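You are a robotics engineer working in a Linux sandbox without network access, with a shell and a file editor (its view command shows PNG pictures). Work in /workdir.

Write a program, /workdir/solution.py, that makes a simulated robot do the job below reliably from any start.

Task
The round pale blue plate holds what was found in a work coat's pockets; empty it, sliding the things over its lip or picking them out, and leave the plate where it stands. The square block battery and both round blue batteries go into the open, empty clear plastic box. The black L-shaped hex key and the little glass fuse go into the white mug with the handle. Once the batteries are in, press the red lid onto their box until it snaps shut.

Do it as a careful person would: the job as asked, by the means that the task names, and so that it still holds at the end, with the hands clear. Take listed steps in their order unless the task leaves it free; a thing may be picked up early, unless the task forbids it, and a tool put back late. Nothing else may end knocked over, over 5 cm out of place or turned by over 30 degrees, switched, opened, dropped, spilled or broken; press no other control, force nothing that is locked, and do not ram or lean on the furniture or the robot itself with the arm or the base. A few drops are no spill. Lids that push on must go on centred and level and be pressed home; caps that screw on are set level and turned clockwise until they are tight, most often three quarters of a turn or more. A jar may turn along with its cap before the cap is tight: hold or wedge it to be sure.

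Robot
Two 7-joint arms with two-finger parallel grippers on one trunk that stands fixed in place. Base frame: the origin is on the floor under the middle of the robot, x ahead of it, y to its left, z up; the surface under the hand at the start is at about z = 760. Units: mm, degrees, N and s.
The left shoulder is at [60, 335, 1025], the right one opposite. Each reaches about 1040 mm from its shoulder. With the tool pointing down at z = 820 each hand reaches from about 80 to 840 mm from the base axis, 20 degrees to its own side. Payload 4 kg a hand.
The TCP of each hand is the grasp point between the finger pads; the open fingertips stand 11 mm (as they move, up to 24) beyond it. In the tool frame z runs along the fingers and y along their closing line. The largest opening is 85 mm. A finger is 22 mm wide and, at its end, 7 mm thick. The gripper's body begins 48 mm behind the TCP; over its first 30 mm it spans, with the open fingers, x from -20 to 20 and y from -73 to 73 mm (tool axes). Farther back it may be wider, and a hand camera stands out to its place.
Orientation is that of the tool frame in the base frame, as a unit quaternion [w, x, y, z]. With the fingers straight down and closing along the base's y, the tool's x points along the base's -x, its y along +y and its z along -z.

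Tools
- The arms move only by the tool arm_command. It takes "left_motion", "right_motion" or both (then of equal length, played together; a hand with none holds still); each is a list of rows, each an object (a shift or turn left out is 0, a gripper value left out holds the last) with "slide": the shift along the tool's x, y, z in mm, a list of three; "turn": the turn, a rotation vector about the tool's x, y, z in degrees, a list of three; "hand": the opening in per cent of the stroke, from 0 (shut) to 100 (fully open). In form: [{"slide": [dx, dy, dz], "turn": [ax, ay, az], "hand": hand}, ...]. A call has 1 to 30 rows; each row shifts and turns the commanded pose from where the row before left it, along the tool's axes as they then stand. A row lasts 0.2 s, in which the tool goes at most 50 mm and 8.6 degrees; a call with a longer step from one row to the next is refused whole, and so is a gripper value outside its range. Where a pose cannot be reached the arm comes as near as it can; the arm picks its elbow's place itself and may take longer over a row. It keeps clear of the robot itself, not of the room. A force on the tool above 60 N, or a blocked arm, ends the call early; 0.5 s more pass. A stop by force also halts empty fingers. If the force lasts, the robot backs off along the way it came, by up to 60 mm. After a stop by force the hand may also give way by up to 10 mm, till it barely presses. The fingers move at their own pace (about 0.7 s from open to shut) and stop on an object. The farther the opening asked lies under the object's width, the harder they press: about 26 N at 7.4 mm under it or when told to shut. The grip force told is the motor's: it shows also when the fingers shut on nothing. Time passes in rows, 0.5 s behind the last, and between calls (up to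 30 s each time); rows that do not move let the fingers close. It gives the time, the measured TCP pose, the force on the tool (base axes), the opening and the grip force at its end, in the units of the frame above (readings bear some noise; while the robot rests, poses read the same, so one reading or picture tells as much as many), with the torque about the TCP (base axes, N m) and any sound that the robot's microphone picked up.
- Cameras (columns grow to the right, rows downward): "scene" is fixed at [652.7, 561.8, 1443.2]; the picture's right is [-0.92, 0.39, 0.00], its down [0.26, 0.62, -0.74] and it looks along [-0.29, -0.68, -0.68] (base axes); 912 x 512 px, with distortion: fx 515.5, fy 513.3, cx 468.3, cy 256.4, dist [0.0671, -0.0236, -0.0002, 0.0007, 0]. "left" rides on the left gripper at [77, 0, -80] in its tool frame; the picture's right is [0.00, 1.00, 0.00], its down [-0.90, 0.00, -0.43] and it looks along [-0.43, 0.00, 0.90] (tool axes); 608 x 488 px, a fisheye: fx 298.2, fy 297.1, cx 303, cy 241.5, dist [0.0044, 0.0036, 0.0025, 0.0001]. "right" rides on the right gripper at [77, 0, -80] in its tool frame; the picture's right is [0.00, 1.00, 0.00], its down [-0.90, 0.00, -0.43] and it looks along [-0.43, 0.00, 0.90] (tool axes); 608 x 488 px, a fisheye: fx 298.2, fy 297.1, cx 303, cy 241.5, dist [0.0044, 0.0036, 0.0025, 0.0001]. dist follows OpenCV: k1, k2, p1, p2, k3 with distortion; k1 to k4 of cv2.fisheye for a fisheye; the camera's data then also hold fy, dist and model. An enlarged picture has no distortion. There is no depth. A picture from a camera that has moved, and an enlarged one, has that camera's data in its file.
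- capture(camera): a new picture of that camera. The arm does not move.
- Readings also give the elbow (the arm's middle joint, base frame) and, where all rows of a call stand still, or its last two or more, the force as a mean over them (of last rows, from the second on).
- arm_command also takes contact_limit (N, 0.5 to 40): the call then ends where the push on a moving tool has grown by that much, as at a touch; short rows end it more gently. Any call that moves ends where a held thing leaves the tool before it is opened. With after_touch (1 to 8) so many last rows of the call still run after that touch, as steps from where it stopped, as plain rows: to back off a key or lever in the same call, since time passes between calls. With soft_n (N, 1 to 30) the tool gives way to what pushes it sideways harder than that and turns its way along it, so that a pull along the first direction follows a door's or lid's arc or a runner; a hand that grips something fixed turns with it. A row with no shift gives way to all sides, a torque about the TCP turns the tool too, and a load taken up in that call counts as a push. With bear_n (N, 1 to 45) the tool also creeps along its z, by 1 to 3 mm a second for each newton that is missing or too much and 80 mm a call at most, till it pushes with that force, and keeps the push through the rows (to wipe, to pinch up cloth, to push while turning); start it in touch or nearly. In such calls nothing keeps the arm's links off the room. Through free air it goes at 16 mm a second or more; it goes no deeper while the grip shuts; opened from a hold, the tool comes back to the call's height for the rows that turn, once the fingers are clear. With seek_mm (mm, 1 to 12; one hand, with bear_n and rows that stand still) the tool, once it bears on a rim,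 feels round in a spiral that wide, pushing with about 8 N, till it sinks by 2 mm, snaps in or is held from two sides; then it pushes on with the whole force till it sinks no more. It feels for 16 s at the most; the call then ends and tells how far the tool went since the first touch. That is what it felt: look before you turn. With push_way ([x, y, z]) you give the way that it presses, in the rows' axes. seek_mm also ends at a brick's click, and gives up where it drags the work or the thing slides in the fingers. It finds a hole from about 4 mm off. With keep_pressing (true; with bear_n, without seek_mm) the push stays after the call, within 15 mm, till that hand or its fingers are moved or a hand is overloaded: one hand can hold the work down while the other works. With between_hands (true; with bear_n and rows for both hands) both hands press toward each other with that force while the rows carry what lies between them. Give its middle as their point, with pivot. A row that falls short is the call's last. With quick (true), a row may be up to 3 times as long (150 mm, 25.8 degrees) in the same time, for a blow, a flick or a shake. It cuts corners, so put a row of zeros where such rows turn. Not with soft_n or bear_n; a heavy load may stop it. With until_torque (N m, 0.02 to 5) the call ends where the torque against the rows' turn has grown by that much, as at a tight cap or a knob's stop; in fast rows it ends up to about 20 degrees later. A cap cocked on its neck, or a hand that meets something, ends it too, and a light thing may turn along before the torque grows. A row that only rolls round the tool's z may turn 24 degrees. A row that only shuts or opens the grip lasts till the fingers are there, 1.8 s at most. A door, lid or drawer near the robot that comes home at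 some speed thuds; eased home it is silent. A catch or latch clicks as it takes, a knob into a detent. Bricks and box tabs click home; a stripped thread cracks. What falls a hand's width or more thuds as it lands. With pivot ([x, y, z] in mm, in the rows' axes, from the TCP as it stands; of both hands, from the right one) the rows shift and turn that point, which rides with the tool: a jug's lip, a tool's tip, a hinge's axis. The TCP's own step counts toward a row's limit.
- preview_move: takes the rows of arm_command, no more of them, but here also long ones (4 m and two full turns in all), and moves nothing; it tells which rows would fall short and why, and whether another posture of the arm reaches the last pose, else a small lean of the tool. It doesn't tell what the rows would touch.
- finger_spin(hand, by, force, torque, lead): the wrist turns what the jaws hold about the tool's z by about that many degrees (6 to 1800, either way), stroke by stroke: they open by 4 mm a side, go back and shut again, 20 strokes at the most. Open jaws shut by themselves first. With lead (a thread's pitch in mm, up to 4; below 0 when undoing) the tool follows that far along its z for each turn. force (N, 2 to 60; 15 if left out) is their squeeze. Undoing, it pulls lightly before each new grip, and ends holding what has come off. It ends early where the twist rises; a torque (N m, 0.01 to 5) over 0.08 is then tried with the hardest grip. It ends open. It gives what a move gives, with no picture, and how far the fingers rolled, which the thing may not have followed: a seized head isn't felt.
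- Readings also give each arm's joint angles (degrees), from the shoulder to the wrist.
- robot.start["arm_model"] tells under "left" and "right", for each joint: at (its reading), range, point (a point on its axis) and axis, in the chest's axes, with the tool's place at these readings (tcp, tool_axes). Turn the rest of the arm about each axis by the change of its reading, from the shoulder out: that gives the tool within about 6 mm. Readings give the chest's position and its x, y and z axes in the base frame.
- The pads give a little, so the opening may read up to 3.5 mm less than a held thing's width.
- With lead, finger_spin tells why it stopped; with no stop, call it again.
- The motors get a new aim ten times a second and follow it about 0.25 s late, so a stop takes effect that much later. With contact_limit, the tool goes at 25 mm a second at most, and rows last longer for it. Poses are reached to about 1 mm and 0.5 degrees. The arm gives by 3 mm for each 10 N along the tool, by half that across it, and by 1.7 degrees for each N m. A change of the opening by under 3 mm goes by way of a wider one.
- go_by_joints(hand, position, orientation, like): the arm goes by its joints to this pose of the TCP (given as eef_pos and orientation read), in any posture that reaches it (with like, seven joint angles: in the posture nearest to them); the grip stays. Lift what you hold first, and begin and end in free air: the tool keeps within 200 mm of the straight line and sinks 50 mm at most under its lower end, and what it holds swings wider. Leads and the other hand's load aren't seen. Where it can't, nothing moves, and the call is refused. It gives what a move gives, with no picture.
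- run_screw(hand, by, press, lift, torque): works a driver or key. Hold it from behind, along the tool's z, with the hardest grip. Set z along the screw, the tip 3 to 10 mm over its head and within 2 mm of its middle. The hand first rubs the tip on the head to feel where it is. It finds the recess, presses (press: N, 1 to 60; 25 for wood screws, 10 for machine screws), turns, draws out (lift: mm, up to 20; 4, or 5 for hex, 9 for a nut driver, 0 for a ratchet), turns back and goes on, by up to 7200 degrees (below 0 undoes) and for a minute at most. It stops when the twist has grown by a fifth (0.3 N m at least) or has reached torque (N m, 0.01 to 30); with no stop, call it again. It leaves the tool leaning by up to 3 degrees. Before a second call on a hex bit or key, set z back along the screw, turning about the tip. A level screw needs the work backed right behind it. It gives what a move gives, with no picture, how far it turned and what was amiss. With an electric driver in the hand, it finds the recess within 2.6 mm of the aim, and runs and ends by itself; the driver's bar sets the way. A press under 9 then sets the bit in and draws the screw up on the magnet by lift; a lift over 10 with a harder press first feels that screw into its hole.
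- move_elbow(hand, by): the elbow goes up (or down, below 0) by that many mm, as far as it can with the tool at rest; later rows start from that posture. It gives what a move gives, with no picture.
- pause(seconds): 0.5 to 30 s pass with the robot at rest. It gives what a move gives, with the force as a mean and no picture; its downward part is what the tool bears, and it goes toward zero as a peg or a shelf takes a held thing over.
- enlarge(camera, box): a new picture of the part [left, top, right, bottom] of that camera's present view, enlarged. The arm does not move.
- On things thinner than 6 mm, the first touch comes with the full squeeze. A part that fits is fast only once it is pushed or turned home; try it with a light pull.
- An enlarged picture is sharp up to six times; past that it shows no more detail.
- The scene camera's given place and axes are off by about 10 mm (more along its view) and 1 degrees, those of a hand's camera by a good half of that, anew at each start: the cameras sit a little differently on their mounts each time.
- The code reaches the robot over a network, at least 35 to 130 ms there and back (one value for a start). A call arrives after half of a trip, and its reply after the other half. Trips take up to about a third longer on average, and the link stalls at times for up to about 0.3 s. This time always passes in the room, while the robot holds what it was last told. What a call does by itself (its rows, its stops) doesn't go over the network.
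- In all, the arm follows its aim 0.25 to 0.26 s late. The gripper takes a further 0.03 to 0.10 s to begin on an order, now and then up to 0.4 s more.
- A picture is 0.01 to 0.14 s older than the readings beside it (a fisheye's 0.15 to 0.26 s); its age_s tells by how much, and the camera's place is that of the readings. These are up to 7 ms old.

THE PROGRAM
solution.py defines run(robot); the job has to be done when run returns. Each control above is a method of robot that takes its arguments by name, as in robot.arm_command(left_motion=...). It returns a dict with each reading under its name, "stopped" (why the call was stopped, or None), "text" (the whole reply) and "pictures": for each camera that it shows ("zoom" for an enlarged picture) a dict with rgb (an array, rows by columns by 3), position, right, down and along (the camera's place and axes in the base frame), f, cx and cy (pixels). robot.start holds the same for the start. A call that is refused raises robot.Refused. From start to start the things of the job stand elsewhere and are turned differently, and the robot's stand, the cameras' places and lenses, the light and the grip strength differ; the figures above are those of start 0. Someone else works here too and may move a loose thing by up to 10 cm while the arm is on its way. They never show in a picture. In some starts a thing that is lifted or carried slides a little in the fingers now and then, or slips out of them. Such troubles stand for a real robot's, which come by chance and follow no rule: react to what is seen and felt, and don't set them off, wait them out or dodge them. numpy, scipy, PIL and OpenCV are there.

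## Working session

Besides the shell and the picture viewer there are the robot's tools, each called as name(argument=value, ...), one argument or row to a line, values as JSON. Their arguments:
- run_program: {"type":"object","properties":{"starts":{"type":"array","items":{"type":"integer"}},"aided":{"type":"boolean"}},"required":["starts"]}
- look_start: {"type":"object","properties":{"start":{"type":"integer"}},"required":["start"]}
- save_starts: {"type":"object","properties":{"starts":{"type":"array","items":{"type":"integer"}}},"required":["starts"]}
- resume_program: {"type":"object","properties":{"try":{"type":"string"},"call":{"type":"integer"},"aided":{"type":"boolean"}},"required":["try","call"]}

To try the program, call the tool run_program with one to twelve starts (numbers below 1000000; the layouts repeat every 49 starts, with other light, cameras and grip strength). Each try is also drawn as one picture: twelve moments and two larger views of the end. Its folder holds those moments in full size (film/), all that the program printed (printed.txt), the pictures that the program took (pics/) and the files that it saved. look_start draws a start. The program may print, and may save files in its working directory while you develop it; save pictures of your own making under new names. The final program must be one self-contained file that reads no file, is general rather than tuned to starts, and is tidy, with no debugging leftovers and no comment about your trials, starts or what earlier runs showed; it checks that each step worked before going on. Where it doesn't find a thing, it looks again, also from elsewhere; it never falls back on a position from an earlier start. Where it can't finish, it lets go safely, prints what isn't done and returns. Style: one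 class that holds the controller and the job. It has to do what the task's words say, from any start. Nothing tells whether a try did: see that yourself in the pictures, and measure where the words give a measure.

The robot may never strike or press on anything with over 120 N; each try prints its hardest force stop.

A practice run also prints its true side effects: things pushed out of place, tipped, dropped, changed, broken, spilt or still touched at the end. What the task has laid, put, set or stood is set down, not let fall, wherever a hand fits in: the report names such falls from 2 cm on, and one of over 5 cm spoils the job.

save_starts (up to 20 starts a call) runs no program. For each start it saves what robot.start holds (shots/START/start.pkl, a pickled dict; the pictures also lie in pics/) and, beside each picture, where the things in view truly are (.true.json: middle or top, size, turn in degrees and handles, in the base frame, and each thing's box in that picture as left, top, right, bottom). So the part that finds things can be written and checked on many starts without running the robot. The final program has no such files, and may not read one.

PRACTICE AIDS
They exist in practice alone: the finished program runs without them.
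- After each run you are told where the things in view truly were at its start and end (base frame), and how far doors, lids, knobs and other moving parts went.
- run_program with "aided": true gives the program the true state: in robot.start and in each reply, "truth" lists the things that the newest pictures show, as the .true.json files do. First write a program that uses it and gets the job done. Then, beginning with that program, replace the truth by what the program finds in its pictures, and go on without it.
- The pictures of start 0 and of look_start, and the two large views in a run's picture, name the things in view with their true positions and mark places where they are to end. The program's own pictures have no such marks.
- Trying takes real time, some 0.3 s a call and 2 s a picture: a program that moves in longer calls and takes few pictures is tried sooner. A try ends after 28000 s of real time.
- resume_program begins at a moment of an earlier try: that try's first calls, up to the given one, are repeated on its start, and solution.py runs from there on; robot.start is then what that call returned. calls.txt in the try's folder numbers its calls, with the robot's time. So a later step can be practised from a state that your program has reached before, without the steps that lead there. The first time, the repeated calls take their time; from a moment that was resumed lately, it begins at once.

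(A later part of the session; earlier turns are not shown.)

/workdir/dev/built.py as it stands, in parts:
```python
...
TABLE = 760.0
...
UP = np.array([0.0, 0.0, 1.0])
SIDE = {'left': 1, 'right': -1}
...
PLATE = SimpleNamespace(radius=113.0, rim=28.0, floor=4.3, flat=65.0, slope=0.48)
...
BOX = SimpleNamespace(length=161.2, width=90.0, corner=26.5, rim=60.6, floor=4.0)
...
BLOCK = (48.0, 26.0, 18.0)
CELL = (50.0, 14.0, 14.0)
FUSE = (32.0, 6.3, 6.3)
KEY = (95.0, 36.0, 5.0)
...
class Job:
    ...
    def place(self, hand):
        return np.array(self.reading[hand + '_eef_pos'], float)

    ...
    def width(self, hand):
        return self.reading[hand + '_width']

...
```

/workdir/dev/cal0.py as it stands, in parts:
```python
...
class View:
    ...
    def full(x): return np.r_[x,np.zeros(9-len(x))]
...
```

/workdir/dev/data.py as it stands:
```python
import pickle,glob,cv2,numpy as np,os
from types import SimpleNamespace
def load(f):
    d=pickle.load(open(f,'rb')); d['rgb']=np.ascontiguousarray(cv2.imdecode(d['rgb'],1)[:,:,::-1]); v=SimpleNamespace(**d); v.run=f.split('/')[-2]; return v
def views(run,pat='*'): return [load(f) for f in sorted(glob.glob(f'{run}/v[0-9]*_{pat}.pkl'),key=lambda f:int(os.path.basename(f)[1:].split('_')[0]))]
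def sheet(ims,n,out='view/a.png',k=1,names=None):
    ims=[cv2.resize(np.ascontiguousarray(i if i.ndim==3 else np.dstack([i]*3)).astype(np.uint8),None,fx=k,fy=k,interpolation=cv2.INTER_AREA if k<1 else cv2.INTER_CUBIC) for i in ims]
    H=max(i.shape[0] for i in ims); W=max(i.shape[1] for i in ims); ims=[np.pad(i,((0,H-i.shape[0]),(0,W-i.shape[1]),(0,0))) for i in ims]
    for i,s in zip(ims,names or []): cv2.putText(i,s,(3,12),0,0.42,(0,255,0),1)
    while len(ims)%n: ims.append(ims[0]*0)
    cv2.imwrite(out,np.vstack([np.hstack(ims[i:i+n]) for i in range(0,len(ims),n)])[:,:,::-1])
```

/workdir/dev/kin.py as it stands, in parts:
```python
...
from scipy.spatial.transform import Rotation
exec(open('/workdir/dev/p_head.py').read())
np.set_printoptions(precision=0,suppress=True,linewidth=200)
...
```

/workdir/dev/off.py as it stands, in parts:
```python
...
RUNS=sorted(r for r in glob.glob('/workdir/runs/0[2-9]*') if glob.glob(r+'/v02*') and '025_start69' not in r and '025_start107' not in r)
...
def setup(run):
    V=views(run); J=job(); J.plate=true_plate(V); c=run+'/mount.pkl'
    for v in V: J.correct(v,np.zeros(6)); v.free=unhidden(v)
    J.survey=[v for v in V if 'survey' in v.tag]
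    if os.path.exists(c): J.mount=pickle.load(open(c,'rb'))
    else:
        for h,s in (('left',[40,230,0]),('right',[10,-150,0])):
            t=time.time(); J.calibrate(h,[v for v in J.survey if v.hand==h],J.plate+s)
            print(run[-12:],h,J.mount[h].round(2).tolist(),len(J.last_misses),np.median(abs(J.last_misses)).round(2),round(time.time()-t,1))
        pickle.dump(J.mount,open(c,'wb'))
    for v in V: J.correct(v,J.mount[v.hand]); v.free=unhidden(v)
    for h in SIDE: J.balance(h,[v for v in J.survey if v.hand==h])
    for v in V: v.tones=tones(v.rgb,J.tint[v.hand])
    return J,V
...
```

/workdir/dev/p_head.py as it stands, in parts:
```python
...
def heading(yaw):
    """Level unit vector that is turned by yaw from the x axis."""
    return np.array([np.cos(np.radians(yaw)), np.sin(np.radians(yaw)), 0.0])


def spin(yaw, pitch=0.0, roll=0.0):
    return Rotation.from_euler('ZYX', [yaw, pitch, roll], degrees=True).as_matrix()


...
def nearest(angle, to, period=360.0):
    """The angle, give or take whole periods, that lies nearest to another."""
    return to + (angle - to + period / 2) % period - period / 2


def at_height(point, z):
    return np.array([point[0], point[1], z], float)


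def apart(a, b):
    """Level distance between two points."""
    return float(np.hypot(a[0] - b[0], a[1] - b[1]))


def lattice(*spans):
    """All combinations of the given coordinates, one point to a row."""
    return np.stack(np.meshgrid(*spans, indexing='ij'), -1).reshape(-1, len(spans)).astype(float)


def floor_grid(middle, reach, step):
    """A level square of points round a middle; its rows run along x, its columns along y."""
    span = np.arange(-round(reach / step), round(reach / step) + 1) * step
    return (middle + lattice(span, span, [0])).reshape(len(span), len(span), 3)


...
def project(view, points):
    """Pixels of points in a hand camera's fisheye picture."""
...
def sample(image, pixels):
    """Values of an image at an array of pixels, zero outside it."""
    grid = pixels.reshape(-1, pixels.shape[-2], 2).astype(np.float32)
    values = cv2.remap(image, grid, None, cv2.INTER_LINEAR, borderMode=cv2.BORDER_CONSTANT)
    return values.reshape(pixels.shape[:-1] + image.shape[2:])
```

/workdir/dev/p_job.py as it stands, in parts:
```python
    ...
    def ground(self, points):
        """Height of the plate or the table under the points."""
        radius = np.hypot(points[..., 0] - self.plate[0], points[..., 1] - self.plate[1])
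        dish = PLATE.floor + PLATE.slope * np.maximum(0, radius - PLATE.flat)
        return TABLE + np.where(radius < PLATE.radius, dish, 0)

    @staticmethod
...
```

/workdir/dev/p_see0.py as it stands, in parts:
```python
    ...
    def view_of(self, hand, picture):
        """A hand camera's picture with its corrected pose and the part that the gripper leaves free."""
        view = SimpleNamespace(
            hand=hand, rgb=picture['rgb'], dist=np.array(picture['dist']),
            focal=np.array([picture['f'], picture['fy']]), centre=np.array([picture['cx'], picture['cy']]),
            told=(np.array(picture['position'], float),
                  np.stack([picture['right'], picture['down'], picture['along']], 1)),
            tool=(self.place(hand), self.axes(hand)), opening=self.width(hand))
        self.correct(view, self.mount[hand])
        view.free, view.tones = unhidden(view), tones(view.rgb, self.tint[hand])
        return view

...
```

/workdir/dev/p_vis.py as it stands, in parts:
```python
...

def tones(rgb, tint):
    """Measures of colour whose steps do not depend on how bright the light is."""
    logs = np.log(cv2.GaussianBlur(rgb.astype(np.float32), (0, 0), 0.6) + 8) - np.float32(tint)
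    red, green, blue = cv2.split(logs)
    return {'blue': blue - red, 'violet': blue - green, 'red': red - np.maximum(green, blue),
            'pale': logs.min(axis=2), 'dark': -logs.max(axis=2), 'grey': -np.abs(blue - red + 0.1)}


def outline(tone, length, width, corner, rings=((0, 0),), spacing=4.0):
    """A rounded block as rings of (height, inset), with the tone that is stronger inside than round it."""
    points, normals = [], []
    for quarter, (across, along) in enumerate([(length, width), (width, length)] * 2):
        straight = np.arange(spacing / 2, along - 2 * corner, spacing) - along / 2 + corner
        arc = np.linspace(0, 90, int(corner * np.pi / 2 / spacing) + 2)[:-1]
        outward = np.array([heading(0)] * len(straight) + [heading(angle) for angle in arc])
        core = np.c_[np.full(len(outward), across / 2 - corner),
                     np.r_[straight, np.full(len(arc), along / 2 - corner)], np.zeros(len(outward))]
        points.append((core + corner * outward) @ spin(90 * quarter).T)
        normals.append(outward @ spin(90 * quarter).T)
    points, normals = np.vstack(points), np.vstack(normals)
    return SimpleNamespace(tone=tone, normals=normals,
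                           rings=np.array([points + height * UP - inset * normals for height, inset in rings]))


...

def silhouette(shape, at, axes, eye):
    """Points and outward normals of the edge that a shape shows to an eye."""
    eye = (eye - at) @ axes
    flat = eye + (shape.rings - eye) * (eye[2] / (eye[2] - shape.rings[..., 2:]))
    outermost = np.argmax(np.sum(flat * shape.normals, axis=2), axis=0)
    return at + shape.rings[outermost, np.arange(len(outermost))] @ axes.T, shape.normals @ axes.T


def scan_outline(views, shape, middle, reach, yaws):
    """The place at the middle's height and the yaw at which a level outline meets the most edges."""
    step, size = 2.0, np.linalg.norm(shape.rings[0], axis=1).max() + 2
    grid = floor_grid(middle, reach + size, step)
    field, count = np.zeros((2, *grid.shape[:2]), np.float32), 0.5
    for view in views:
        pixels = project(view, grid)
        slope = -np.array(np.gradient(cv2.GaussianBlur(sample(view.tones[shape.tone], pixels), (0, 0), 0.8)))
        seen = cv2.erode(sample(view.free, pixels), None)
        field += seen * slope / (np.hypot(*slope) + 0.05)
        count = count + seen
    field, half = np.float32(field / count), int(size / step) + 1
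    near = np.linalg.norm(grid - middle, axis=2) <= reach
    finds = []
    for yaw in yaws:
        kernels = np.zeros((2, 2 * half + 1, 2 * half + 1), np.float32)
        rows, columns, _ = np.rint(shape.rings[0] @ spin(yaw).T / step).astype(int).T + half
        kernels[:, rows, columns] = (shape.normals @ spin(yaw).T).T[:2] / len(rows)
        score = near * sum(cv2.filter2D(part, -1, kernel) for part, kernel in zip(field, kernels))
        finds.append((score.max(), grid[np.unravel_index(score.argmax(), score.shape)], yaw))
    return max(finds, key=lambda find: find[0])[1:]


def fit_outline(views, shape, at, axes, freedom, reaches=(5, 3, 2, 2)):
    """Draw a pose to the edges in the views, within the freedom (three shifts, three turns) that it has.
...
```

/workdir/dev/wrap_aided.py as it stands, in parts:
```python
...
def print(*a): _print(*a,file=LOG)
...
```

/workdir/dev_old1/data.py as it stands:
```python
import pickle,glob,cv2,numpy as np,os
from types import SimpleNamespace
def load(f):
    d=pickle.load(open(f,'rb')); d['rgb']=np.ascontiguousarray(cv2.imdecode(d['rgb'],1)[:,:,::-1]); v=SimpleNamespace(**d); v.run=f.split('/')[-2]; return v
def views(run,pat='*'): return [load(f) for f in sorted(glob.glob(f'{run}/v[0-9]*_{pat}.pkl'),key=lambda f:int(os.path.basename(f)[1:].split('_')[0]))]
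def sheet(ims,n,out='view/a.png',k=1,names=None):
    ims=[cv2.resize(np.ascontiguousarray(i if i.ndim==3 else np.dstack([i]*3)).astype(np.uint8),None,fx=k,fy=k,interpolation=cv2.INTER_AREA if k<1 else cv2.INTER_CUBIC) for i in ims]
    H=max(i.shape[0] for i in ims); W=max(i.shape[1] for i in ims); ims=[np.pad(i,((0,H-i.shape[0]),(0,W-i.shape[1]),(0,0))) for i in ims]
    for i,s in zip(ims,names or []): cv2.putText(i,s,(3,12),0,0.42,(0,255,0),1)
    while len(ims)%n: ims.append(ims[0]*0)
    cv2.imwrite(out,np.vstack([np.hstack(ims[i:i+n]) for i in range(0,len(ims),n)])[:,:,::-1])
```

```bash
cd /workdir/dev && python3 - <<'E'
s=open('p_vis.py').read()
s=s.replace("""    return {'blue': blue - red, 'violet': blue - green, 'red': red - np.maximum(green, blue),
            'pale': logs.min(axis=2), 'dark': -logs.max(axis=2), 'grey': -np.abs(blue - red + 0.1)}""",
"""    return {'blue': blue - red, 'violet': blue - green - 0.12 * np.maximum(blue - red, 0),
            'red': red - np.maximum(green, blue), 'grey': -np.abs(blue - red + 0.1),
            'pale': logs.min(axis=2), 'dark': -logs.max(axis=2)}""")
s=s.replace('''def silhouette(''','''BATTERIES = [('cell', CELL, outline('violet', 38, 14, 1, ((0, 0), (5, 2), (-5, 2)), 2.5))] + [
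    ('block', size, outline('violet', *size[:2], 2, ((size[2] / 2, 0), (-size[2] / 2, 0)), 2.5))
    for size in (BLOCK, (BLOCK[0], BLOCK[2], BLOCK[1]), (BLOCK[1], BLOCK[2], BLOCK[0]))]


def key_spine(side):
    """Points along the hex key from its free end, which lies at the origin, round the bend."""
    arc = [[KEY[0] - 10.5 + 8 * np.sin(turn), 8 - 8 * np.cos(turn), 0] for turn in (0.3, 0.8, 1.3)]
    return np.vstack([lattice(np.arange(1, KEY[0] - 10, 3), [0], [0]), arc,
                      lattice([KEY[0] - 2.5], np.arange(9, KEY[1] - 3, 2.3), [0])]) * [1, side, 1]


def ridge_pattern(spine, weights, flank):
    """Points and weights that add up to 1 on a thin thing and to less if it is wider or longer."""
    along = np.gradient(spine, axis=0)
    along /= np.linalg.norm(along, axis=1)[:, None]
    across, weights = np.cross(UP, along), weights / np.sum(weights)
    ends = [spine[end] + way * gap * along[end] for end, way in ((0, -1), (-1, 1)) for gap in (5, 8)]
    return (np.vstack([spine + across, spine - across, spine + flank * across, spine - flank * across, ends]),
            np.r_[weights / 2, weights / 2, -weights / 2, -weights / 2, [-0.12] * 4])


FUSE_SPINE = lattice(np.linspace(-14.5, 14.5, 13), [0], [0])
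PATTERNS = {'fuse': {1: ridge_pattern(FUSE_SPINE, np.where(abs(FUSE_SPINE[:, 0]) > 9, 2, 1), 6)},
            'key': {side: ridge_pattern(key_spine(side), np.where(key_spine(side)[:, 1], 1.6, 1), 5.5)
                    for side in (1, -1)}}


def stand_out(chart, width, level):
    """0 to 1: how much of a level a map rises above its surroundings in marks narrower than a width."""
    disc = cv2.getStructuringElement(cv2.MORPH_ELLIPSE, (width, width))
    return np.clip(cv2.morphologyEx(chart, cv2.MORPH_TOPHAT, disc) / level, 0, 1)


def correlate(chart, points, weights):
    """For each cell of a map, the weighted sum of the cells that lie at the points from it."""
    cells = np.rint(points[:, :2]).astype(int)
    low = np.minimum(cells.min(axis=0), 0)
    kernel = np.zeros(np.maximum(cells.max(axis=0), 0) - low + 1, np.float32)
    np.add.at(kernel, tuple((cells - low).T), weights)
    return cv2.filter2D(chart, -1, kernel, anchor=(-low[1], -low[0]), borderType=cv2.BORDER_CONSTANT)


def yaw_of(axes):
    return float(np.degrees(np.arctan2(axes[1, 0], axes[0, 0])))


def silhouette(''')
a=s.index("    field, half = np.float32(field / count)"); b=s.index("        finds.append")
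s=s[:a]+'''    field, near, finds = np.float32(field / count), np.linalg.norm(grid - middle, axis=2) <= reach, []
    for yaw in yaws:
        points, normals = shape.rings[0] @ spin(yaw).T / step, shape.normals @ spin(yaw).T
        score = near * sum(correlate(field[axis], points, normals[:, axis]) for axis in (0, 1))
'''+s[b:]
open('p_vis.py','w').write(s)
s=open('p_job.py').read()
s=s.replace('''        """Height of the plate or the table under the points."""''','''        """Height of the plate, the box's floor or the table under the points."""''')
s=s.replace("""        return TABLE + np.where(radius < PLATE.radius, dish, 0)
""","""        height = TABLE + np.where(radius < PLATE.radius, dish, 0)
        return np.where(self.in_box(points), self.box.at[2] - BOX.rim + BOX.floor, height)

    def in_box(self, points):
        local = np.abs((points - self.box.at) @ spin(self.box.yaw))
        return (local[..., 0] < BOX.length / 2 - 12) & (local[..., 1] < BOX.width / 2 - 8)
""")
open('p_job.py','w').write(s)
s=open('off.py').read()
s=s.replace("    for h in SIDE: J.balance","    T=next(v.known['food box'] for v in V if 'food box' in v.known); J.box=SimpleNamespace(at=at_height(T['centre'],826.6),yaw=T['yaw'])\n    T=next(v.known['mug'] for v in V if 'mug' in v.known); J.mug=SimpleNamespace(at=at_height(T['centre'],855)-17*heading(T['yaw']),yaw=0)\n    for h in SIDE: J.balance")
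open('off.py','w').write(s)
E
cat > p_see2.py <<'E'

    # ---------------------------------------------------------- small things

    def on_ground(self, points, lift):
        return np.concatenate([points[..., :2], self.ground(points)[..., None] + lift], axis=-1)

    @staticmethod
    def chart(views, images, grid):
        """The mean of what the views' images show at the grid's points, and where any of them sees."""
        pixels = [project(view, grid) for view in views]
        seen = [sample(view.free, at) for view, at in zip(views, pixels)]
        total = sum(sample(image, at) * part for image, at, part in zip(images, pixels, seen))
        return total / np.maximum(sum(seen), 1e-3), sum(seen) > 0.99

    def fit_battery(self, views, masks, form, at, yaw):
        """A battery of one form drawn to its edges, rated by the blue area that it accounts for."""
        kind, size, shape = form
        axes, freedom = spin(yaw), [20, 20, 0.01, 0.01, 0.01, 40]
        for reaches in ((9, 6), (3, 2)):
            at, axes, _ = fit_outline(views, shape, self.on_ground(at, size[2] / 2), axes, freedom, reaches)
        thing = SimpleNamespace(kind=kind, size=size, at=at, yaw=yaw_of(axes), covers=[])
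        areas, blues = [], []
        for view, mask in zip(views, masks):
            cover = np.zeros(mask.shape, np.uint8)
            corners = project(view, at + shape.rings.reshape(-1, 3) @ axes.T)
            cv2.fillConvexPoly(cover, cv2.convexHull(np.rint(corners).astype(np.int32)), 1)
            thing.covers.append(cv2.dilate(cover, None, iterations=3) > 0)
            areas.append(mask[cover > 0].sum() * (np.linalg.norm(at - view.place) / view.focal[0]) ** 2)
            blues += list(view.tones['blue'][(cover > 0) & (mask > 0)])
        deep = np.clip((np.percentile(blues or [0], 70) - 0.88) / 0.15, -1, 1)
        thing.score = np.mean(areas) * (1 + 0.25 * (deep if kind == 'cell' else -deep))
        if kind == 'cell':
            ends = at + lattice([-27, -24, -22, 22, 24, 27], [-3, 0, 3], [2]) @ axes.T
            grey = self.chart(views, [view.tones['grey'] for view in views], ends.reshape(2, -1, 3))[0]
            thing.at = at + 6 * axes[:, 0] * np.sign(grey[1].mean() - grey[0].mean())
        return thing

    def find_batteries(self, views, middle, reach):
        """All batteries within reach of a middle; the blue patches are accounted for one by one."""
        grid = self.on_ground(floor_grid(middle, reach + 30, 1.5), 12)
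        near = np.hypot(*(grid - middle)[..., :2].T).T <= reach
        masks, found = [], []
        for view in views:
            blue = cv2.morphologyEx(np.uint8(view.tones['violet'] > 0.2), cv2.MORPH_CLOSE, None, iterations=3)
            masks.append((2 * np.float32(blue) - 1) * (view.free > 0))
        for _ in range(6):
            share = self.chart(views, [np.maximum(mask, 0) for mask in masks], grid)[0]
            share = cv2.GaussianBlur(share, (0, 0), 4) * near
            if share.max() < 0.4:
                break
            seed = grid[np.unravel_index(share.argmax(), share.shape)]
            thing = max((self.fit_battery(views, masks, form, seed, yaw)
                         for form in BATTERIES for yaw in range(0, 180, 30)), key=lambda fit: fit.score)
            near &= np.linalg.norm(grid - seed, axis=2) > 8
            if thing.score > 200:
                found.append(thing)
                for mask, cover in zip(masks, thing.covers):
                    mask[cover] = 0
        return found

    def ridges(self, views, grid):
        """Maps of thin dark marks, as the key makes, and of thin grey ones, as the fuse makes."""
        maps = {}
        for kind, tone, level in (('key', 'dark', 0.8), ('fuse', 'grey', 0.25)):
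            chart, seen = self.chart(views, [view.tones[tone] for view in views], grid)
            maps[kind] = stand_out(np.where(seen, chart, 9).astype(np.float32), 13, level) * seen
        black = cv2.morphologyEx(np.uint8(maps['key'] > 0.85), cv2.MORPH_OPEN, np.ones((3, 3)))
        maps['fuse'] *= 1 - cv2.dilate(black, None, iterations=2)
        return maps

    def find_thin(self, views, kind, middle, reach, yaws=None):
        """The best match for the fuse or the key within reach of a middle, with its score."""
        grid = self.on_ground(floor_grid(middle, reach + (105 if kind == 'key' else 30), 1.0), 3)
        near = np.hypot(*(grid - middle)[..., :2].T).T <= reach
        marks, finds = self.ridges(views, grid)[kind], []
        for side, (points, weights) in PATTERNS[kind].items():
            for yaw in yaws or (range(0, 360, 3) if kind == 'key' else range(0, 180, 6)):
                score = near * correlate(marks, points @ spin(yaw).T, weights)
                finds.append((score.max(), side, (*np.unravel_index(score.argmax(), score.shape), yaw)))
        _, side, pose = max(finds)
        points, weights = PATTERNS[kind][side]
        marks = cv2.GaussianBlur(marks, (0, 0), 0.7)
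        fit = minimize(lambda pose: -weights @ sample(marks, (pose[:2] + points @ spin(pose[2]).T[:, :2])[:, ::-1]),
                       pose, method='Nelder-Mead', options={'initial_simplex': pose + np.eye(4, 3), 'xatol': 0.05})
        size = KEY if kind == 'key' else FUSE
        return SimpleNamespace(kind=kind, size=size, side=side, yaw=fit.x[2], score=-fit.fun,
                               at=self.on_ground(grid[0, 0] + [*fit.x[:2], 0], size[2] / 2))
E
cat >> off.py <<'E'
TN={'block':'block battery','cell':'aa battery','fuse':'glass fuse','key':'hex key'}
def conv(kind,x):
    c=np.array(x['centre'],float); yaw=x['yaw']; side=1 if x.get('tilt',0)<90 else -1
    if kind=='key': c=c-47.5*heading(yaw)-side*15.5*heading(yaw+90)
    return c,yaw,side
def err(t,v):
    C=[conv(t.kind,x) for x in v.truth if x['name']==TN[t.kind]]
    if not C: return None
    c,yaw,side=min(C,key=lambda c:apart(c[0],t.at)); d=(t.at-c)@spin(yaw)
    return np.r_[d[:2],nearest(t.yaw-yaw,0,360 if t.kind=='key' else 180)]
def groups(V,tag):
    G=[]
    for i,v in enumerate(V):
        if tag in v.tag:
            if i and tag in V[i-1].tag and len(G[-1])<2: G[-1].append(v)
            else: G.append([v])
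    return G
E
cat > t5.py <<'E'
from off import *
from collections import defaultdict
S=defaultdict(list); T=defaultdict(list)
for r in RUNS:
    J,V=setup(r)
    for tag in('locate','pick_','aim_at_box'):
      for G in groups(V,tag):
        v=G[0]
        if 'lid' in v.tag: continue
        mid=J.box.at if 'box' in tag else J.plate
        t0=time.time(); F=J.find_batteries(G,mid,75 if 'box' in tag else 110); T['bat'].append(time.time()-t0)
        want=sorted(k for k in('block','cell') for x in v.truth if x['name']==TN[k] and apart(x['centre'],mid)<100 and x['centre'][2]<800)
        if sorted(t.kind for t in F)!=want: print(r[-8:],v.tag,want,[(t.kind,t.size,t.at-mid,round(t.score)) for t in F])
        for t in F:
            e=err(t,v)
            if e is not None: S[t.kind,tag,t.size].append(np.r_[e,t.score])
        if 'box' in tag: continue
        for k in('fuse','key'):
            t0=time.time(); t=J.find_thin(G,k,mid,105); T[k].append(time.time()-t0)
            there=any(x['name']==TN[k] and apart(x['centre'],mid)<100 for x in v.truth); e=err(t,v)
            if there and np.hypot(*e[:2])<12: S[k,tag,v.hand].append(np.r_[e,t.score])
            else: S[k,'FALSE' if there else 'absent',tag,v.hand].append(np.r_[0,0,0,t.score])
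np.set_printoptions(precision=2)
for k in sorted(S,key=str): A=np.array(S[k]); print(k,len(A),'mean',A.mean(0),'min',A.min(0),'max',A.max(0))
print({k:np.mean(x).round(2) for k,x in T.items()})
E
time python3 t5.py
```

```text
3_start3 18_pick_l ['block', 'cell', 'cell'] [('cell', (50.0, 14.0, 14.0), array([-50.9, -11.4,  11.3]), 542), ('cell', (50.0, 14.0, 14.0), array([-19.6,  27.9,  11.3]), 421)]
3_start3 23_aim_at_box_l ['cell'] [('block', (26.0, 18.0, 48.0), array([-76. ,  -3.2, -42.6]), 702), ('cell', (50.0, 14.0, 14.0), array([ -2.9, -30. , -49.6]), 443)]
3_start3 26_aim_at_box_l ['cell', 'cell'] [('cell', (50.0, 14.0, 14.0), array([ -1.4,  -7.8, -49.6]), 554), ('cell', (50.0, 14.0, 14.0), array([  9.2, -32.8, -49.6]), 396), ('block', (26.0, 18.0, 48.0), array([-85.4,  -3.9, -42.6]), 994)]
_start12 18_pick_l ['block', 'cell', 'cell'] [('cell', (50.0, 14.0, 14.0), array([-50.5, -12.4,  11.3]), 545), ('cell', (50.0, 14.0, 14.0), array([-20.5,   8.8,  11.3]), 233)]
_start12 23_aim_at_box_l ['cell'] [('block', (48.0, 18.0, 26.0), array([-82.7,  13.2, -53.6]), 802), ('cell', (50.0, 14.0, 14.0), array([ -6.3, -25. , -49.6]), 325)]
_start12 26_aim_at_box_l ['cell', 'cell'] [('cell', (50.0, 14.0, 14.0), array([ -6. , -24.7, -49.6]), 324), ('cell', (50.0, 14.0, 14.0), array([  2. ,  26.6, -49.6]), 376), ('block', (26.0, 18.0, 48.0), array([-88.9,   8.2, -42.6]), 1138)]
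_start16 18_pick_l ['block', 'cell', 'cell'] [('cell', (50.0, 14.0, 14.0), array([-50.4, -11.6,  11.3]), 533), ('cell', (50.0, 14.0, 14.0), array([-19.6,  29.9,  11.3]), 392)]
_start16 23_aim_at_box_l ['cell'] [('block', (26.0, 18.0, 48.0), array([ 11.7,  82.8, -42.6]), 666), ('cell', (50.0, 14.0, 14.0), array([ 32.4,  -2.9, -49.6]), 272)]
4_start4 18_pick_l ['block', 'cell', 'cell'] [('cell', (50.0, 14.0, 14.0), array([-50.9, -11.9,  11.3]), 539), ('cell', (50.0, 14.0, 14.0), array([-20.8,   8. ,  11.3]), 205)]
4_start4 22_pick_l ['block', 'cell'] [('cell', (50.0, 14.0, 14.0), array([ 44.5, -27.9,  11.3]), 280), ('cell', (50.0, 14.0, 14.0), array([-50.3, -11.2,  11.3]), 484)]
4_start4 23_aim_at_box_l ['cell'] [('block', (48.0, 26.0, 18.0), array([-83.3,  -4.9, -57.6]), 845), ('cell', (50.0, 14.0, 14.0), array([ -2.6, -34.4, -49.6]), 443)]
4_start4 26_aim_at_box_l ['cell', 'cell'] [('block', (26.0, 18.0, 48.0), array([-82.5,  -6.6, -42.6]), 1117), ('cell', (50.0, 14.0, 14.0), array([ -1.7, -10.5, -49.6]), 566), ('cell', (50.0, 14.0, 14.0), array([ -2.7, -35.7, -49.6]), 445)]
4_start8 18_pick_l ['block', 'cell', 'cell'] [('cell', (50.0, 14.0, 14.0), array([-50.6, -11.3,  11.3]), 511), ('cell', (50.0, 14.0, 14.0), array([-19.6,  27.9,  11.3]), 381)]
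4_start8 23_aim_at_box_l ['cell'] [('block', (26.0, 18.0, 48.0), array([-79.2,   0.9, -42.6]), 635), ('cell', (50.0, 14.0, 14.0), array([ -1.8, -21.5, -49.6]), 331)]
start120 18_pick_l ['block', 'cell', 'cell'] [('cell', (50.0, 14.0, 14.0), array([-49.7, -11.8,  11.3]), 538), ('cell', (50.0, 14.0, 14.0), array([-18.7,  27.7,  11.3]), 433)]
start120 23_aim_at_box_l ['cell'] [('block', (26.0, 18.0, 48.0), array([-75.3,   0.7, -42.6]), 665), ('cell', (50.0, 14.0, 14.0), array([ 10.5, -34.1, -49.6]), 529)]
start120 26_aim_at_box_l ['cell', 'cell'] [('cell', (50.0, 14.0, 14.0), array([ 10.7, -34.5, -49.6]), 528), ('cell', (50.0, 14.0, 14.0), array([ -0.9,   6. , -49.6]), 446), ('block', (26.0, 18.0, 48.0), array([-87.2,  -1.6, -42.6]), 986)]
start133 18_pick_l ['block', 'cell', 'cell'] [('cell', (50.0, 14.0, 14.0), array([-50.5, -12. ,  11.3]), 520), ('cell', (50.0, 14.0, 14.0), array([-19.4,  26.9,  11.3]), 383)]
start133 23_aim_at_box_l ['cell'] [('block', (26.0, 18.0, 48.0), array([-81.3,  -0.4, -42.6]), 673)]
start133 26_aim_at_box_l ['cell', 'cell'] [('cell', (50.0, 14.0, 14.0), array([ -1.6,  15. , -49.6]), 461), ('block', (26.0, 18.0, 48.0), array([-89.1,  -5.8, -42.6]), 1145)]
_start57 18_pick_l ['block', 'cell', 'cell'] [('cell', (50.0, 14.0, 14.0), array([-50.4, -11.6,  11.3]), 543), ('cell', (50.0, 14.0, 14.0), array([-19.1,  28. ,  11.3]), 389)]
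_start57 23_aim_at_box_l ['cell'] [('block', (26.0, 18.0, 48.0), array([-81.4,  -5.3, -42.6]), 712), ('cell', (50.0, 14.0, 14.0), array([ 10.2, -33.6, -49.6]), 524)]
_start59 18_pick_l ['block', 'cell', 'cell'] [('cell', (50.0, 14.0, 14.0), array([-50.9, -12.1,  11.3]), 523), ('cell', (50.0, 14.0, 14.0), array([-20.1,  29.2,  11.3]), 368)]
_start59 23_aim_at_box_l ['cell'] [('block', (48.0, 26.0, 18.0), array([  4.4,  85.6, -57.6]), 763), ('cell', (50.0, 14.0, 14.0), array([-53.6,  -1.1, -49.6]), 566)]
_start59 26_aim_at_box_l ['cell', 'cell'] [('cell', (50.0, 14.0, 14.0), array([-44.1,   0.1, -49.6]), 693), ('block', (26.0, 18.0, 48.0), array([ -1.6,  86.3, -42.6]), 810)]
_start76 18_pick_l ['block', 'cell', 'cell'] [('cell', (50.0, 14.0, 14.0), array([-50.3, -12.2,  11.3]), 526), ('cell', (50.0, 14.0, 14.0), array([-19.2,  27. ,  11.3]), 395)]
_start76 23_aim_at_box_l ['cell'] [('block', (26.0, 18.0, 48.0), array([-85.7,  -0.8, -42.6]), 672), ('cell', (50.0, 14.0, 14.0), array([ -2.1, -41.6, -49.6]), 574)]
_start82 18_pick_l ['block', 'cell', 'cell'] [('cell', (50.0, 14.0, 14.0), array([-50.5, -12.2,  11.3]), 527), ('cell', (50.0, 14.0, 14.0), array([-18.5,  27. ,  11.3]), 391)]
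_start82 23_aim_at_box_l ['cell'] [('block', (26.0, 18.0, 48.0), array([-76.6,   0. , -42.6]), 678), ('cell', (50.0, 14.0, 14.0), array([ -1.7, -31.5, -49.6]), 399)]
_start82 26_aim_at_box_l ['cell', 'cell'] [('cell', (50.0, 14.0, 14.0), array([ -0.9, -10.9, -49.6]), 516), ('cell', (50.0, 14.0, 14.0), array([ -1.8, -35.7, -49.6]), 390), ('block', (26.0, 18.0, 48.0), array([-88.1,  -2.3, -42.6]), 1016)]
start107 18_pick_l ['block', 'cell', 'cell'] [('cell', (50.0, 14.0, 14.0), array([-50.6, -11.6,  11.3]), 517), ('cell', (50.0, 14.0, 14.0), array([-19.2,  27.4,  11.3]), 384)]
start107 23_aim_at_box_l ['cell'] [('block', (26.0, 18.0, 48.0), array([-71.4,   3.3, -42.6]), 683), ('cell', (50.0, 14.0, 14.0), array([ -0.8, -27.2, -49.6]), 349)]
start107 26_aim_at_box_l ['cell', 'cell'] [('cell', (50.0, 14.0, 14.0), array([ -1.9,  16.7, -49.6]), 461), ('cell', (50.0, 14.0, 14.0), array([ -0.9, -27.2, -49.6]), 316), ('block', (26.0, 18.0, 48.0), array([-87.7,   3.8, -42.6]), 1077)]
_start69 18_pick_l ['block', 'cell', 'cell'] [('cell', (50.0, 14.0, 14.0), array([-50.6, -12. ,  11.3]), 525), ('cell', (50.0, 14.0, 14.0), array([-19.4,  29.4,  11.3]), 406)]
_start69 23_aim_at_box_l ['cell'] [('block', (26.0, 18.0, 48.0), array([-77.9,  -3.4, -42.6]), 638), ('cell', (50.0, 14.0, 14.0), array([  9.7, -29.7, -49.6]), 402)]
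('block', 'aim_at_box', (26.0, 18.0, 48.0)) 18 mean [-214.11   -2.64   13.59  833.78] min [-431.76  -24.67  -89.57  634.86] max [ -41.31   87.7    89.92 1145.15]
('block', 'aim_at_box', (48.0, 18.0, 26.0)) 1 mean [-355.16   -6.66   61.11  801.66] min [-355.16   -6.66   61.11  801.66] max [-355.16   -6.66   61.11  801.66]
('block', 'aim_at_box', (48.0, 26.0, 18.0)) 2 mean [-385.86   13.07   44.95  803.96] min [-433.61  -22.29    1.08  762.58] max [-338.11   48.43   88.81  845.34]
('block', 'locate', (26.0, 18.0, 48.0)) 39 mean [ -0.96  -1.11   2.44 387.27] min [ -2.03  -2.38  -0.71 333.27] max [  0.24   0.18  11.01 449.84]
('block', 'pick_', (26.0, 18.0, 48.0)) 13 mean [ -0.01  -0.     1.18 543.74] min [ -0.58  -0.73  -1.08 507.98] max [  0.7    0.54   3.95 603.87]
('block', 'pick_', (48.0, 26.0, 18.0)) 12 mean [ -8.82   9.35 -54.38 485.23] min [-10.06   6.28 -63.9  270.05] max [ -7.23  15.05 -48.43 748.76]
('cell', 'aim_at_box', (50.0, 14.0, 14.0)) 36 mean [ -0.05  -0.37  -0.59 448.62] min [ -2.49  -5.04 -23.89 272.1 ] max [ 11.2    0.52   1.04 692.82]
('cell', 'locate', (50.0, 14.0, 14.0)) 39 mean [ -1.    -0.34  -0.58 508.69] min [ -2.08  -0.99  -1.56 434.35] max [ -0.     0.55   0.17 566.17]
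('cell', 'pick_', (50.0, 14.0, 14.0)) 40 mean [ -0.45   1.91  -1.15 440.36] min [ -4.01  -1.35 -36.7  204.73] max [ 17.18  93.99   0.55 544.88]
('fuse', 'FALSE', 'locate', 'left') 13 mean [0.   0.   0.   0.86] min [0.  0.  0.  0.8] max [0.   0.   0.   0.92]
('fuse', 'FALSE', 'locate', 'right') 3 mean [0.   0.   0.   0.82] min [0.   0.   0.   0.81] max [0.   0.   0.   0.83]
('fuse', 'FALSE', 'pick_', 'left') 6 mean [0.   0.   0.   0.83] min [0.   0.   0.   0.78] max [0.  0.  0.  0.9]
('fuse', 'absent', 'locate', 'right') 13 mean [0.   0.   0.   0.67] min [0.   0.   0.   0.63] max [0.   0.   0.   0.71]
('fuse', 'absent', 'pick_', 'right') 13 mean [0.   0.   0.   0.69] min [0.   0.   0.   0.65] max [0.   0.   0.   0.74]
('fuse', 'locate', 'left') 26 mean [-0.42 -0.63  0.04  0.89] min [-1.07 -1.   -1.85  0.86] max [0.46 0.01 1.17 0.91]
('fuse', 'locate', 'right') 10 mean [-0.28 -0.37  0.11  0.85] min [-1.49 -1.   -0.    0.79] max [0.5  0.2  0.79 0.89]
('fuse', 'pick_', 'left') 33 mean [-0.59 -0.63  0.05  0.81] min [-1.5  -1.15 -0.44  0.7 ] max [0.51 0.01 1.89 0.85]
('fuse', 'pick_', 'right') 13 mean [-0.11 -0.36  0.1   0.88] min [-1.51 -1.   -0.04  0.82] max [1.51 1.   1.09 0.93]
('key', 'FALSE', 'pick_', 'right') 7 mean [0.   0.   0.   0.33] min [0.   0.   0.   0.33] max [0.   0.   0.   0.34]
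('key', 'locate', 'left') 39 mean [-1.78  2.32 -0.48  0.66] min [-2.78  1.46 -1.27  0.63] max [-0.79  3.12  0.45  0.7 ]
('key', 'locate', 'right') 26 mean [-1.09  0.59  0.26  0.72] min [-2.55 -0.99 -0.4   0.66] max [0.12 2.49 0.88 0.77]
('key', 'pick_', 'left') 39 mean [-2.81  1.29 -1.07  0.53] min [-5.19 -0.52 -2.7   0.4 ] max [-0.48  3.02  0.12  0.73]
('key', 'pick_', 'right') 19 mean [-2.02  1.5   0.11  0.62] min [-3.92 -0.52 -0.55  0.38] max [-0.43  3.27  1.07  0.73]
{'bat': np.float64(0.13), 'fuse': np.float64(0.14), 'key': np.float64(1.67)}
real	4m34.594s
user	4m34.185s
sys	0m0.912s
```

```bash
cd /workdir/dev && cat > t6.py <<'E'
from off import *
ims=[]
for r in RUNS[1:5:3]:
    J,V=setup(r)
    for G in (groups(V,'locate_l')[0],groups(V,'pick_l')[0],groups(V,'locate_r')[0]):
        g=J.on_ground(floor_grid(J.plate,125,1.0),3); M=J.ridges(G,g); v=G[0]; px=project(v,g)
        ims+=[sample(v.rgb,px),np.clip(sample(v.tones['violet'],px)*500,0,255),M['key']*255,M['fuse']*255]
sheet(ims,8,'../view/a.png',.95)
E
python3 t6.py
```

```text
(no output)
```

View /workdir/view/a.png

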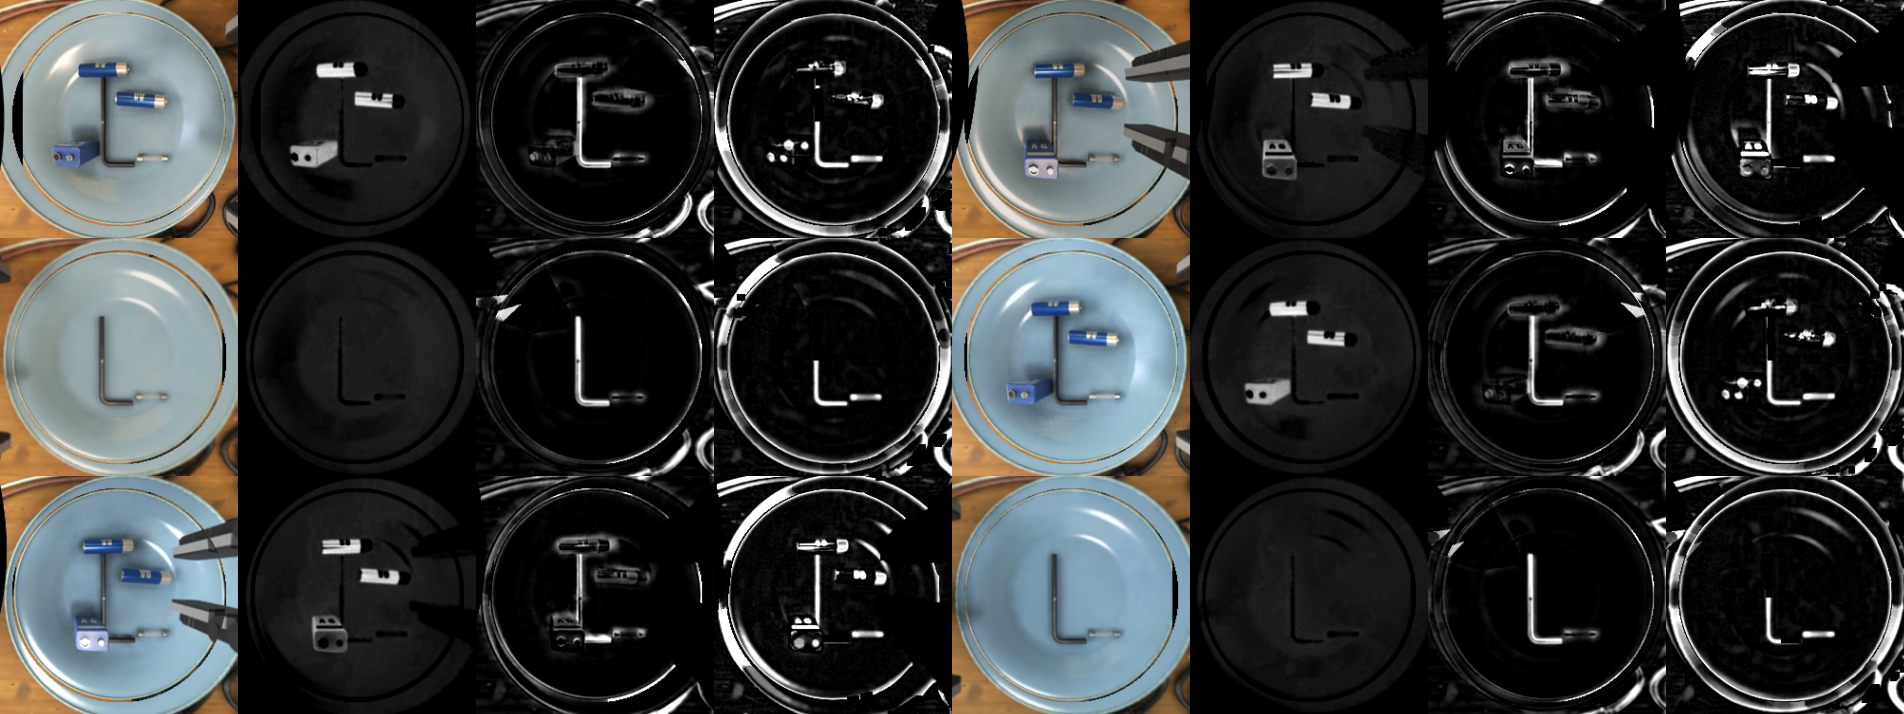

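```bash
cd /workdir/dev && python3 - <<'E'
s=open('p_vis.py').read()
a=s.index("def tones("); b=s.index("def outline(")
s=s[:a]+'''def disc(width):
    return cv2.getStructuringElement(cv2.MORPH_ELLIPSE, (int(width) | 1,) * 2)


def tones(view, tint):
    """Measures of colour that do not depend on how bright the light is; 'battery' runs from -1 to 1."""
    logs = np.log(cv2.GaussianBlur(view.rgb.astype(np.float32), (0, 0), 0.6) + 8) - np.float32(tint)
    red, green, blue = cv2.split(logs)
    violet = blue - green - 0.12 * np.maximum(blue - red, 0)
    over_print = disc(8 * view.focal[0] / max(view.place[2] - TABLE - 30, 100))
    battery = cv2.morphologyEx(cv2.morphologyEx(violet, cv2.MORPH_OPEN, disc(3)), cv2.MORPH_CLOSE, over_print)
    return {'blue': blue - red, 'red': red - np.maximum(green, blue), 'grey': -np.abs(blue - red + 0.1),
            'pale': logs.min(axis=2), 'dark': -logs.max(axis=2), 'battery': np.clip((battery - 0.16) / 0.06, -1, 1)}


'''+s[b:]
a=s.index("BATTERIES = "); b=s.index("def correlate(")
s=s[:a]+'''BATTERIES = [('cell', CELL, outline('battery', 39, 14, 1, ((0, 0), (5, 2), (-5, 2)), 2.5)),
             ('block', (26, 18, 48), outline('battery', 26, 18, 2, ((21, 0), (-24, 0)), 2.5)),
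             ('block', (48, 26, 18), outline('battery', 45, 26, 2, ((9, 0), (-9, 0)), 2.5)),
             ('block', (48, 18, 26), outline('battery', 45, 18, 2, ((13, 0), (-13, 0)), 2.5))]


def stroke(start, end, flank, ends_there):
    """Points and weights that add up to 1 along a thin line, and to less if it is wider or runs on."""
    spine = np.linspace([*start, 0], [*end, 0], 8)
    along = (spine[-1] - spine[0]) / np.linalg.norm(spine[-1] - spine[0])
    across = np.cross(UP, along)
    points = [spine + offset * across for offset in (1, -1, flank, -flank)]
    points.append(spine[-1] + np.linspace(5, 9, 8)[:, None] * along)
    return np.vstack(points), np.repeat([0.5, 0.5, -0.5, -0.5, -0.8 * ends_there], 8) / 8


def key_strokes(side):
    """The hex key round the middle of its long leg; the bend lies ahead, the short leg to one side."""
    half = KEY[0] / 2
    return [stroke((-3, 0), (2 - half, 0), 6, True), stroke((0, 0), (half - 11, 0), 6, False),
            stroke((half - 2.5, 9 * side), (half - 2.5, (KEY[1] - 5) * side), 6, True)]


STROKES = {'fuse': {1: [stroke((3 * end, 0), (14.5 * end, 0), 6.5, True) for end in (1, -1)]},
           'key': {side: key_strokes(side) for side in (1, -1)}}


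def stand_out(chart, seen, level):
    """0 to 1: how far a map rises above its surroundings in narrow marks, measured by a level."""
    around = cv2.morphologyEx(np.where(seen, chart, 99), cv2.MORPH_OPEN, disc(13))
    return np.tanh(np.maximum(chart - around, 0) / level)


'''+s[b:]
open('p_vis.py','w').write(s)
for f in('p_see0.py','off.py'):
    s=open(f).read().replace("tones(view.rgb,","tones(view,").replace("tones(v.rgb,","tones(v,").replace("c=c-47.5*heading(yaw)-side","c=c-side"); open(f,'w').write(s)
s=open('p_see2.py').read()
a=s.index("        masks, found = [], []"); b=s.index("        for _ in range(6):")
s=s[:a]+"        masks, found = [view.tones['battery'] * (view.free > 0) for view in views], []\n"+s[b:]
a=s.index("    def ridges(")
s=s[:a]+'''    def marks(self, views, grid):
        """Maps of the thin marks that all views show on the ground: dark ones and light grey ones."""
        off_plate = level_span(grid - self.plate) > PLATE.radius - 10
        maps = np.full((2, *grid.shape[:2]), np.nan, np.float32)
        for view in views:
            pixels = project(view, grid)
            at_rim = on_plane(view.place, grid - view.place, TABLE + PLATE.rim)
            seen = sample(view.free * (cv2.dilate(view.tones['battery'], disc(9)) < 0), pixels) > 0.99
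            seen &= ~off_plate | (level_span(at_rim - self.plate) > PLATE.radius + 4)
            dark = stand_out(sample(view.tones['dark'], pixels), seen, 0.6)
            grey = stand_out(sample(view.tones['grey'], pixels), seen, 0.2)
            black = cv2.dilate(cv2.morphologyEx(dark, cv2.MORPH_OPEN, disc(3)), disc(5))
            maps = np.fmin(maps, np.where(seen, [dark, grey * np.clip((0.75 - black) / 0.25, 0, 1)], np.nan))
        return dict(zip(('key', 'fuse'), np.nan_to_num(maps).astype(np.float32)))

    def find_thin(self, views, kind, middle, reach, yaws=None):
        """The best match for the fuse or the key within reach of a middle, with its score."""
        grid = self.on_ground(floor_grid(middle, reach + (65 if kind == 'key' else 30), 1.0), 3)
        marks, near, finds = self.marks(views, grid)[kind], level_span(grid - middle) <= reach, []

        def rating(parts):
            return (np.mean(parts, axis=0) + np.min(parts, axis=0)) / 2

        for side, strokes in STROKES[kind].items():
            for yaw in yaws or (range(0, 360, 4) if kind == 'key' else range(0, 180, 6)):
                score = near * rating([correlate(marks, points @ spin(yaw).T, weights) for points, weights in strokes])
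                finds.append((score.max(), side, (*np.unravel_index(score.argmax(), score.shape), yaw)))
        _, side, pose = max(finds)
        marks = cv2.GaussianBlur(marks, (0, 0), 0.7)
        fit = minimize(lambda pose: -rating([weights @ sample(marks, (pose[:2] + points @ spin(pose[2])[:2].T)[:, ::-1])
                                             for points, weights in STROKES[kind][side]]),
                       pose, method='Nelder-Mead', options={'initial_simplex': pose + np.eye(4, 3), 'xatol': 0.05})
        size = KEY if kind == 'key' else FUSE
        return SimpleNamespace(kind=kind, size=size, side=side, yaw=fit.x[2], score=-fit.fun,
                               at=self.on_ground(grid[0, 0] + [*fit.x[:2], 0], size[2] / 2))
'''
s=s.replace("near = np.hypot(*(grid - middle)[..., :2].T).T <= reach","near = level_span(grid - middle) <= reach")
open('p_see2.py','w').write(s)
s=open('p_head.py').read()
s=s.replace('''def apart(a, b):
    """Level distance between two points."""
    return float(np.hypot(a[0] - b[0], a[1] - b[1]))
''','''def level_span(vectors):
    return np.hypot(vectors[..., 0], vectors[..., 1])


def apart(a, b):
    """Level distance between two points."""
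    return float(np.hypot(a[0] - b[0], a[1] - b[1]))


def on_plane(eye, directions, z):
    """Where lines from an eye reach a height."""
    return eye + directions * (z - eye[2]) / directions[..., 2:]
''')
open('p_head.py','w').write(s)
s=open('t5.py').read()
s=s.replace("for r in RUNS:","for r in RUNS[int(sys.argv[1])::int(sys.argv[2])]:").replace("        want=sorted","        if 'box' in tag: F=[t for t in F if J.in_box(t.at)]\n        want=sorted").replace("t.at-mid,round","(t.at-mid)[:2],round").replace("(t.kind,t.size,(","(t.size[2],(")
s=s.replace("        for k in('fuse','key'):","        for k in('fuse','key'):\n            if k=='key' and v.hand=='left' and v.tag[:2]>'18': continue")
open('t5.py','w').write(s)
E
time python3 t5.py 0 2
```

```text
3_start3 18_pick_l ['block', 'cell', 'cell'] [(14.0, array([-50.2, -11.3]), 588), (14.0, array([-19.1,  27.8]), 499), (14.0, array([ 29.6, -22.5]), 203)]
_start16 18_pick_l ['block', 'cell', 'cell'] [(14.0, array([ 30.3, -22.2]), 220), (14.0, array([-49.9, -11.4]), 579), (14.0, array([-19. ,  29.7]), 480)]
4_start8 18_pick_l ['block', 'cell', 'cell'] [(14.0, array([-50.1, -11.2]), 562), (14.0, array([-19.2,  27.7]), 481)]
start133 18_pick_l ['block', 'cell', 'cell'] [(14.0, array([ 30. , -23.1]), 217), (14.0, array([-50., -12.]), 566), (14.0, array([-18.9,  26.6]), 455)]
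start133 23_aim_at_box_l ['cell'] []
_start59 18_pick_l ['block', 'cell', 'cell'] [(14.0, array([ 30.6, -22.5]), 214), (14.0, array([-50.4, -12. ]), 579), (14.0, array([-19.6,  29. ]), 474)]
_start59 26_aim_at_box_l ['cell', 'cell'] [(14.0, array([-43.8,  -0.3]), 712)]
_start82 18_pick_l ['block', 'cell', 'cell'] [(14.0, array([ 30.9, -23.3]), 236), (14.0, array([-50. , -12.2]), 579), (14.0, array([-18.7,  26.7]), 496)]
_start69 18_pick_l ['block', 'cell', 'cell'] [(14.0, array([ 30.4, -23.4]), 209), (14.0, array([-50. , -11.7]), 567), (14.0, array([-19.1,  29. ]), 438)]
('block', 'locate', (26, 18, 48)) 21 mean [ -0.88  -0.31   3.59 693.22] min [ -1.84  -1.15  -0.14 643.3 ] max [ -0.18   1.63  13.38 767.12]
('block', 'pick_', (26, 18, 48)) 12 mean [   0.35   -0.54    0.61 1079.35] min [ -0.32  -1.29  -1.18 766.01] max [   1.35    0.2     2.78 1307.14]
('block', 'pick_', (48, 18, 26)) 2 mean [ -8.32  -0.73   0.27 838.01] min [ -8.54  -1.4   -0.34 834.28] max [ -8.1   -0.06   0.89 841.75]
('cell', 'aim_at_box', (50.0, 14.0, 14.0)) 19 mean [ -0.47  -0.47  -1.06 424.14] min [ -2.72  -4.72 -25.01 201.09] max [ 10.22   0.59   1.06 712.4 ]
('cell', 'locate', (50.0, 14.0, 14.0)) 21 mean [ -0.76   0.42  -1.53 553.12] min [ -1.72  -0.19  -2.47 504.83] max [ -0.13   0.94  -0.71 583.46]
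('cell', 'pick_', (50.0, 14.0, 14.0)) 27 mean [  7.66  11.54  -0.87 455.19] min [ -3.78  -0.79  -3.66 202.95] max [ 45.84  53.07   0.42 588.01]
('fuse', 'FALSE', 'pick_', 'left') 7 mean [0.   0.   0.   0.61] min [0.   0.   0.   0.56] max [0.   0.   0.   0.68]
('fuse', 'absent', 'locate', 'right') 7 mean [0.   0.   0.   0.54] min [0.   0.   0.   0.51] max [0.   0.   0.   0.64]
('fuse', 'absent', 'pick_', 'right') 7 mean [0.   0.   0.   0.44] min [0.   0.   0.   0.31] max [0.   0.   0.   0.62]
('fuse', 'locate', 'left') 21 mean [-0.12 -0.41  1.32  0.72] min [-1.34 -1.   -1.93  0.65] max [1.08 0.5  4.58 0.77]
('fuse', 'locate', 'right') 7 mean [-0.04 -0.27  1.02  0.7 ] min [-1.5  -1.01 -0.45  0.67] max [1.45 0.57 2.54 0.73]
('fuse', 'pick_', 'left') 14 mean [-0.78 -0.44  1.    0.66] min [-1.52 -1.02 -0.49  0.56] max [0.12 0.24 4.17 0.76]
('fuse', 'pick_', 'right') 7 mean [ 0.03 -0.28  0.39  0.77] min [-1.5  -0.99 -0.04  0.72] max [1.49 1.   1.36 0.82]
('key', 'FALSE', 'pick_', 'right') 1 mean [0.   0.   0.   0.13] min [0.   0.   0.   0.13] max [0.   0.   0.   0.13]
('key', 'locate', 'left') 7 mean [-1.76  2.1  -0.46  0.41] min [-2.62  1.52 -1.66  0.39] max [-0.98  2.5   0.08  0.44]
('key', 'locate', 'right') 14 mean [-1.65  0.9   0.01  0.64] min [-3.   -0.5  -0.02  0.6 ] max [0.09 2.5  0.19 0.68]
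('key', 'pick_', 'left') 7 mean [-3.15  1.5  -0.04  0.34] min [-3.97  1.47 -0.08  0.32] max [-2.99  1.54  0.    0.36]
('key', 'pick_', 'right') 13 mean [-1.54  2.25  0.57  0.46] min [-3.07  0.51 -0.    0.14] max [0.5  4.56 2.04 0.68]
{'bat': np.float64(0.11), 'fuse': np.float64(0.27), 'key': np.float64(2.77)}
real	2m35.497s
user	2m35.098s
sys	0m0.620s
```

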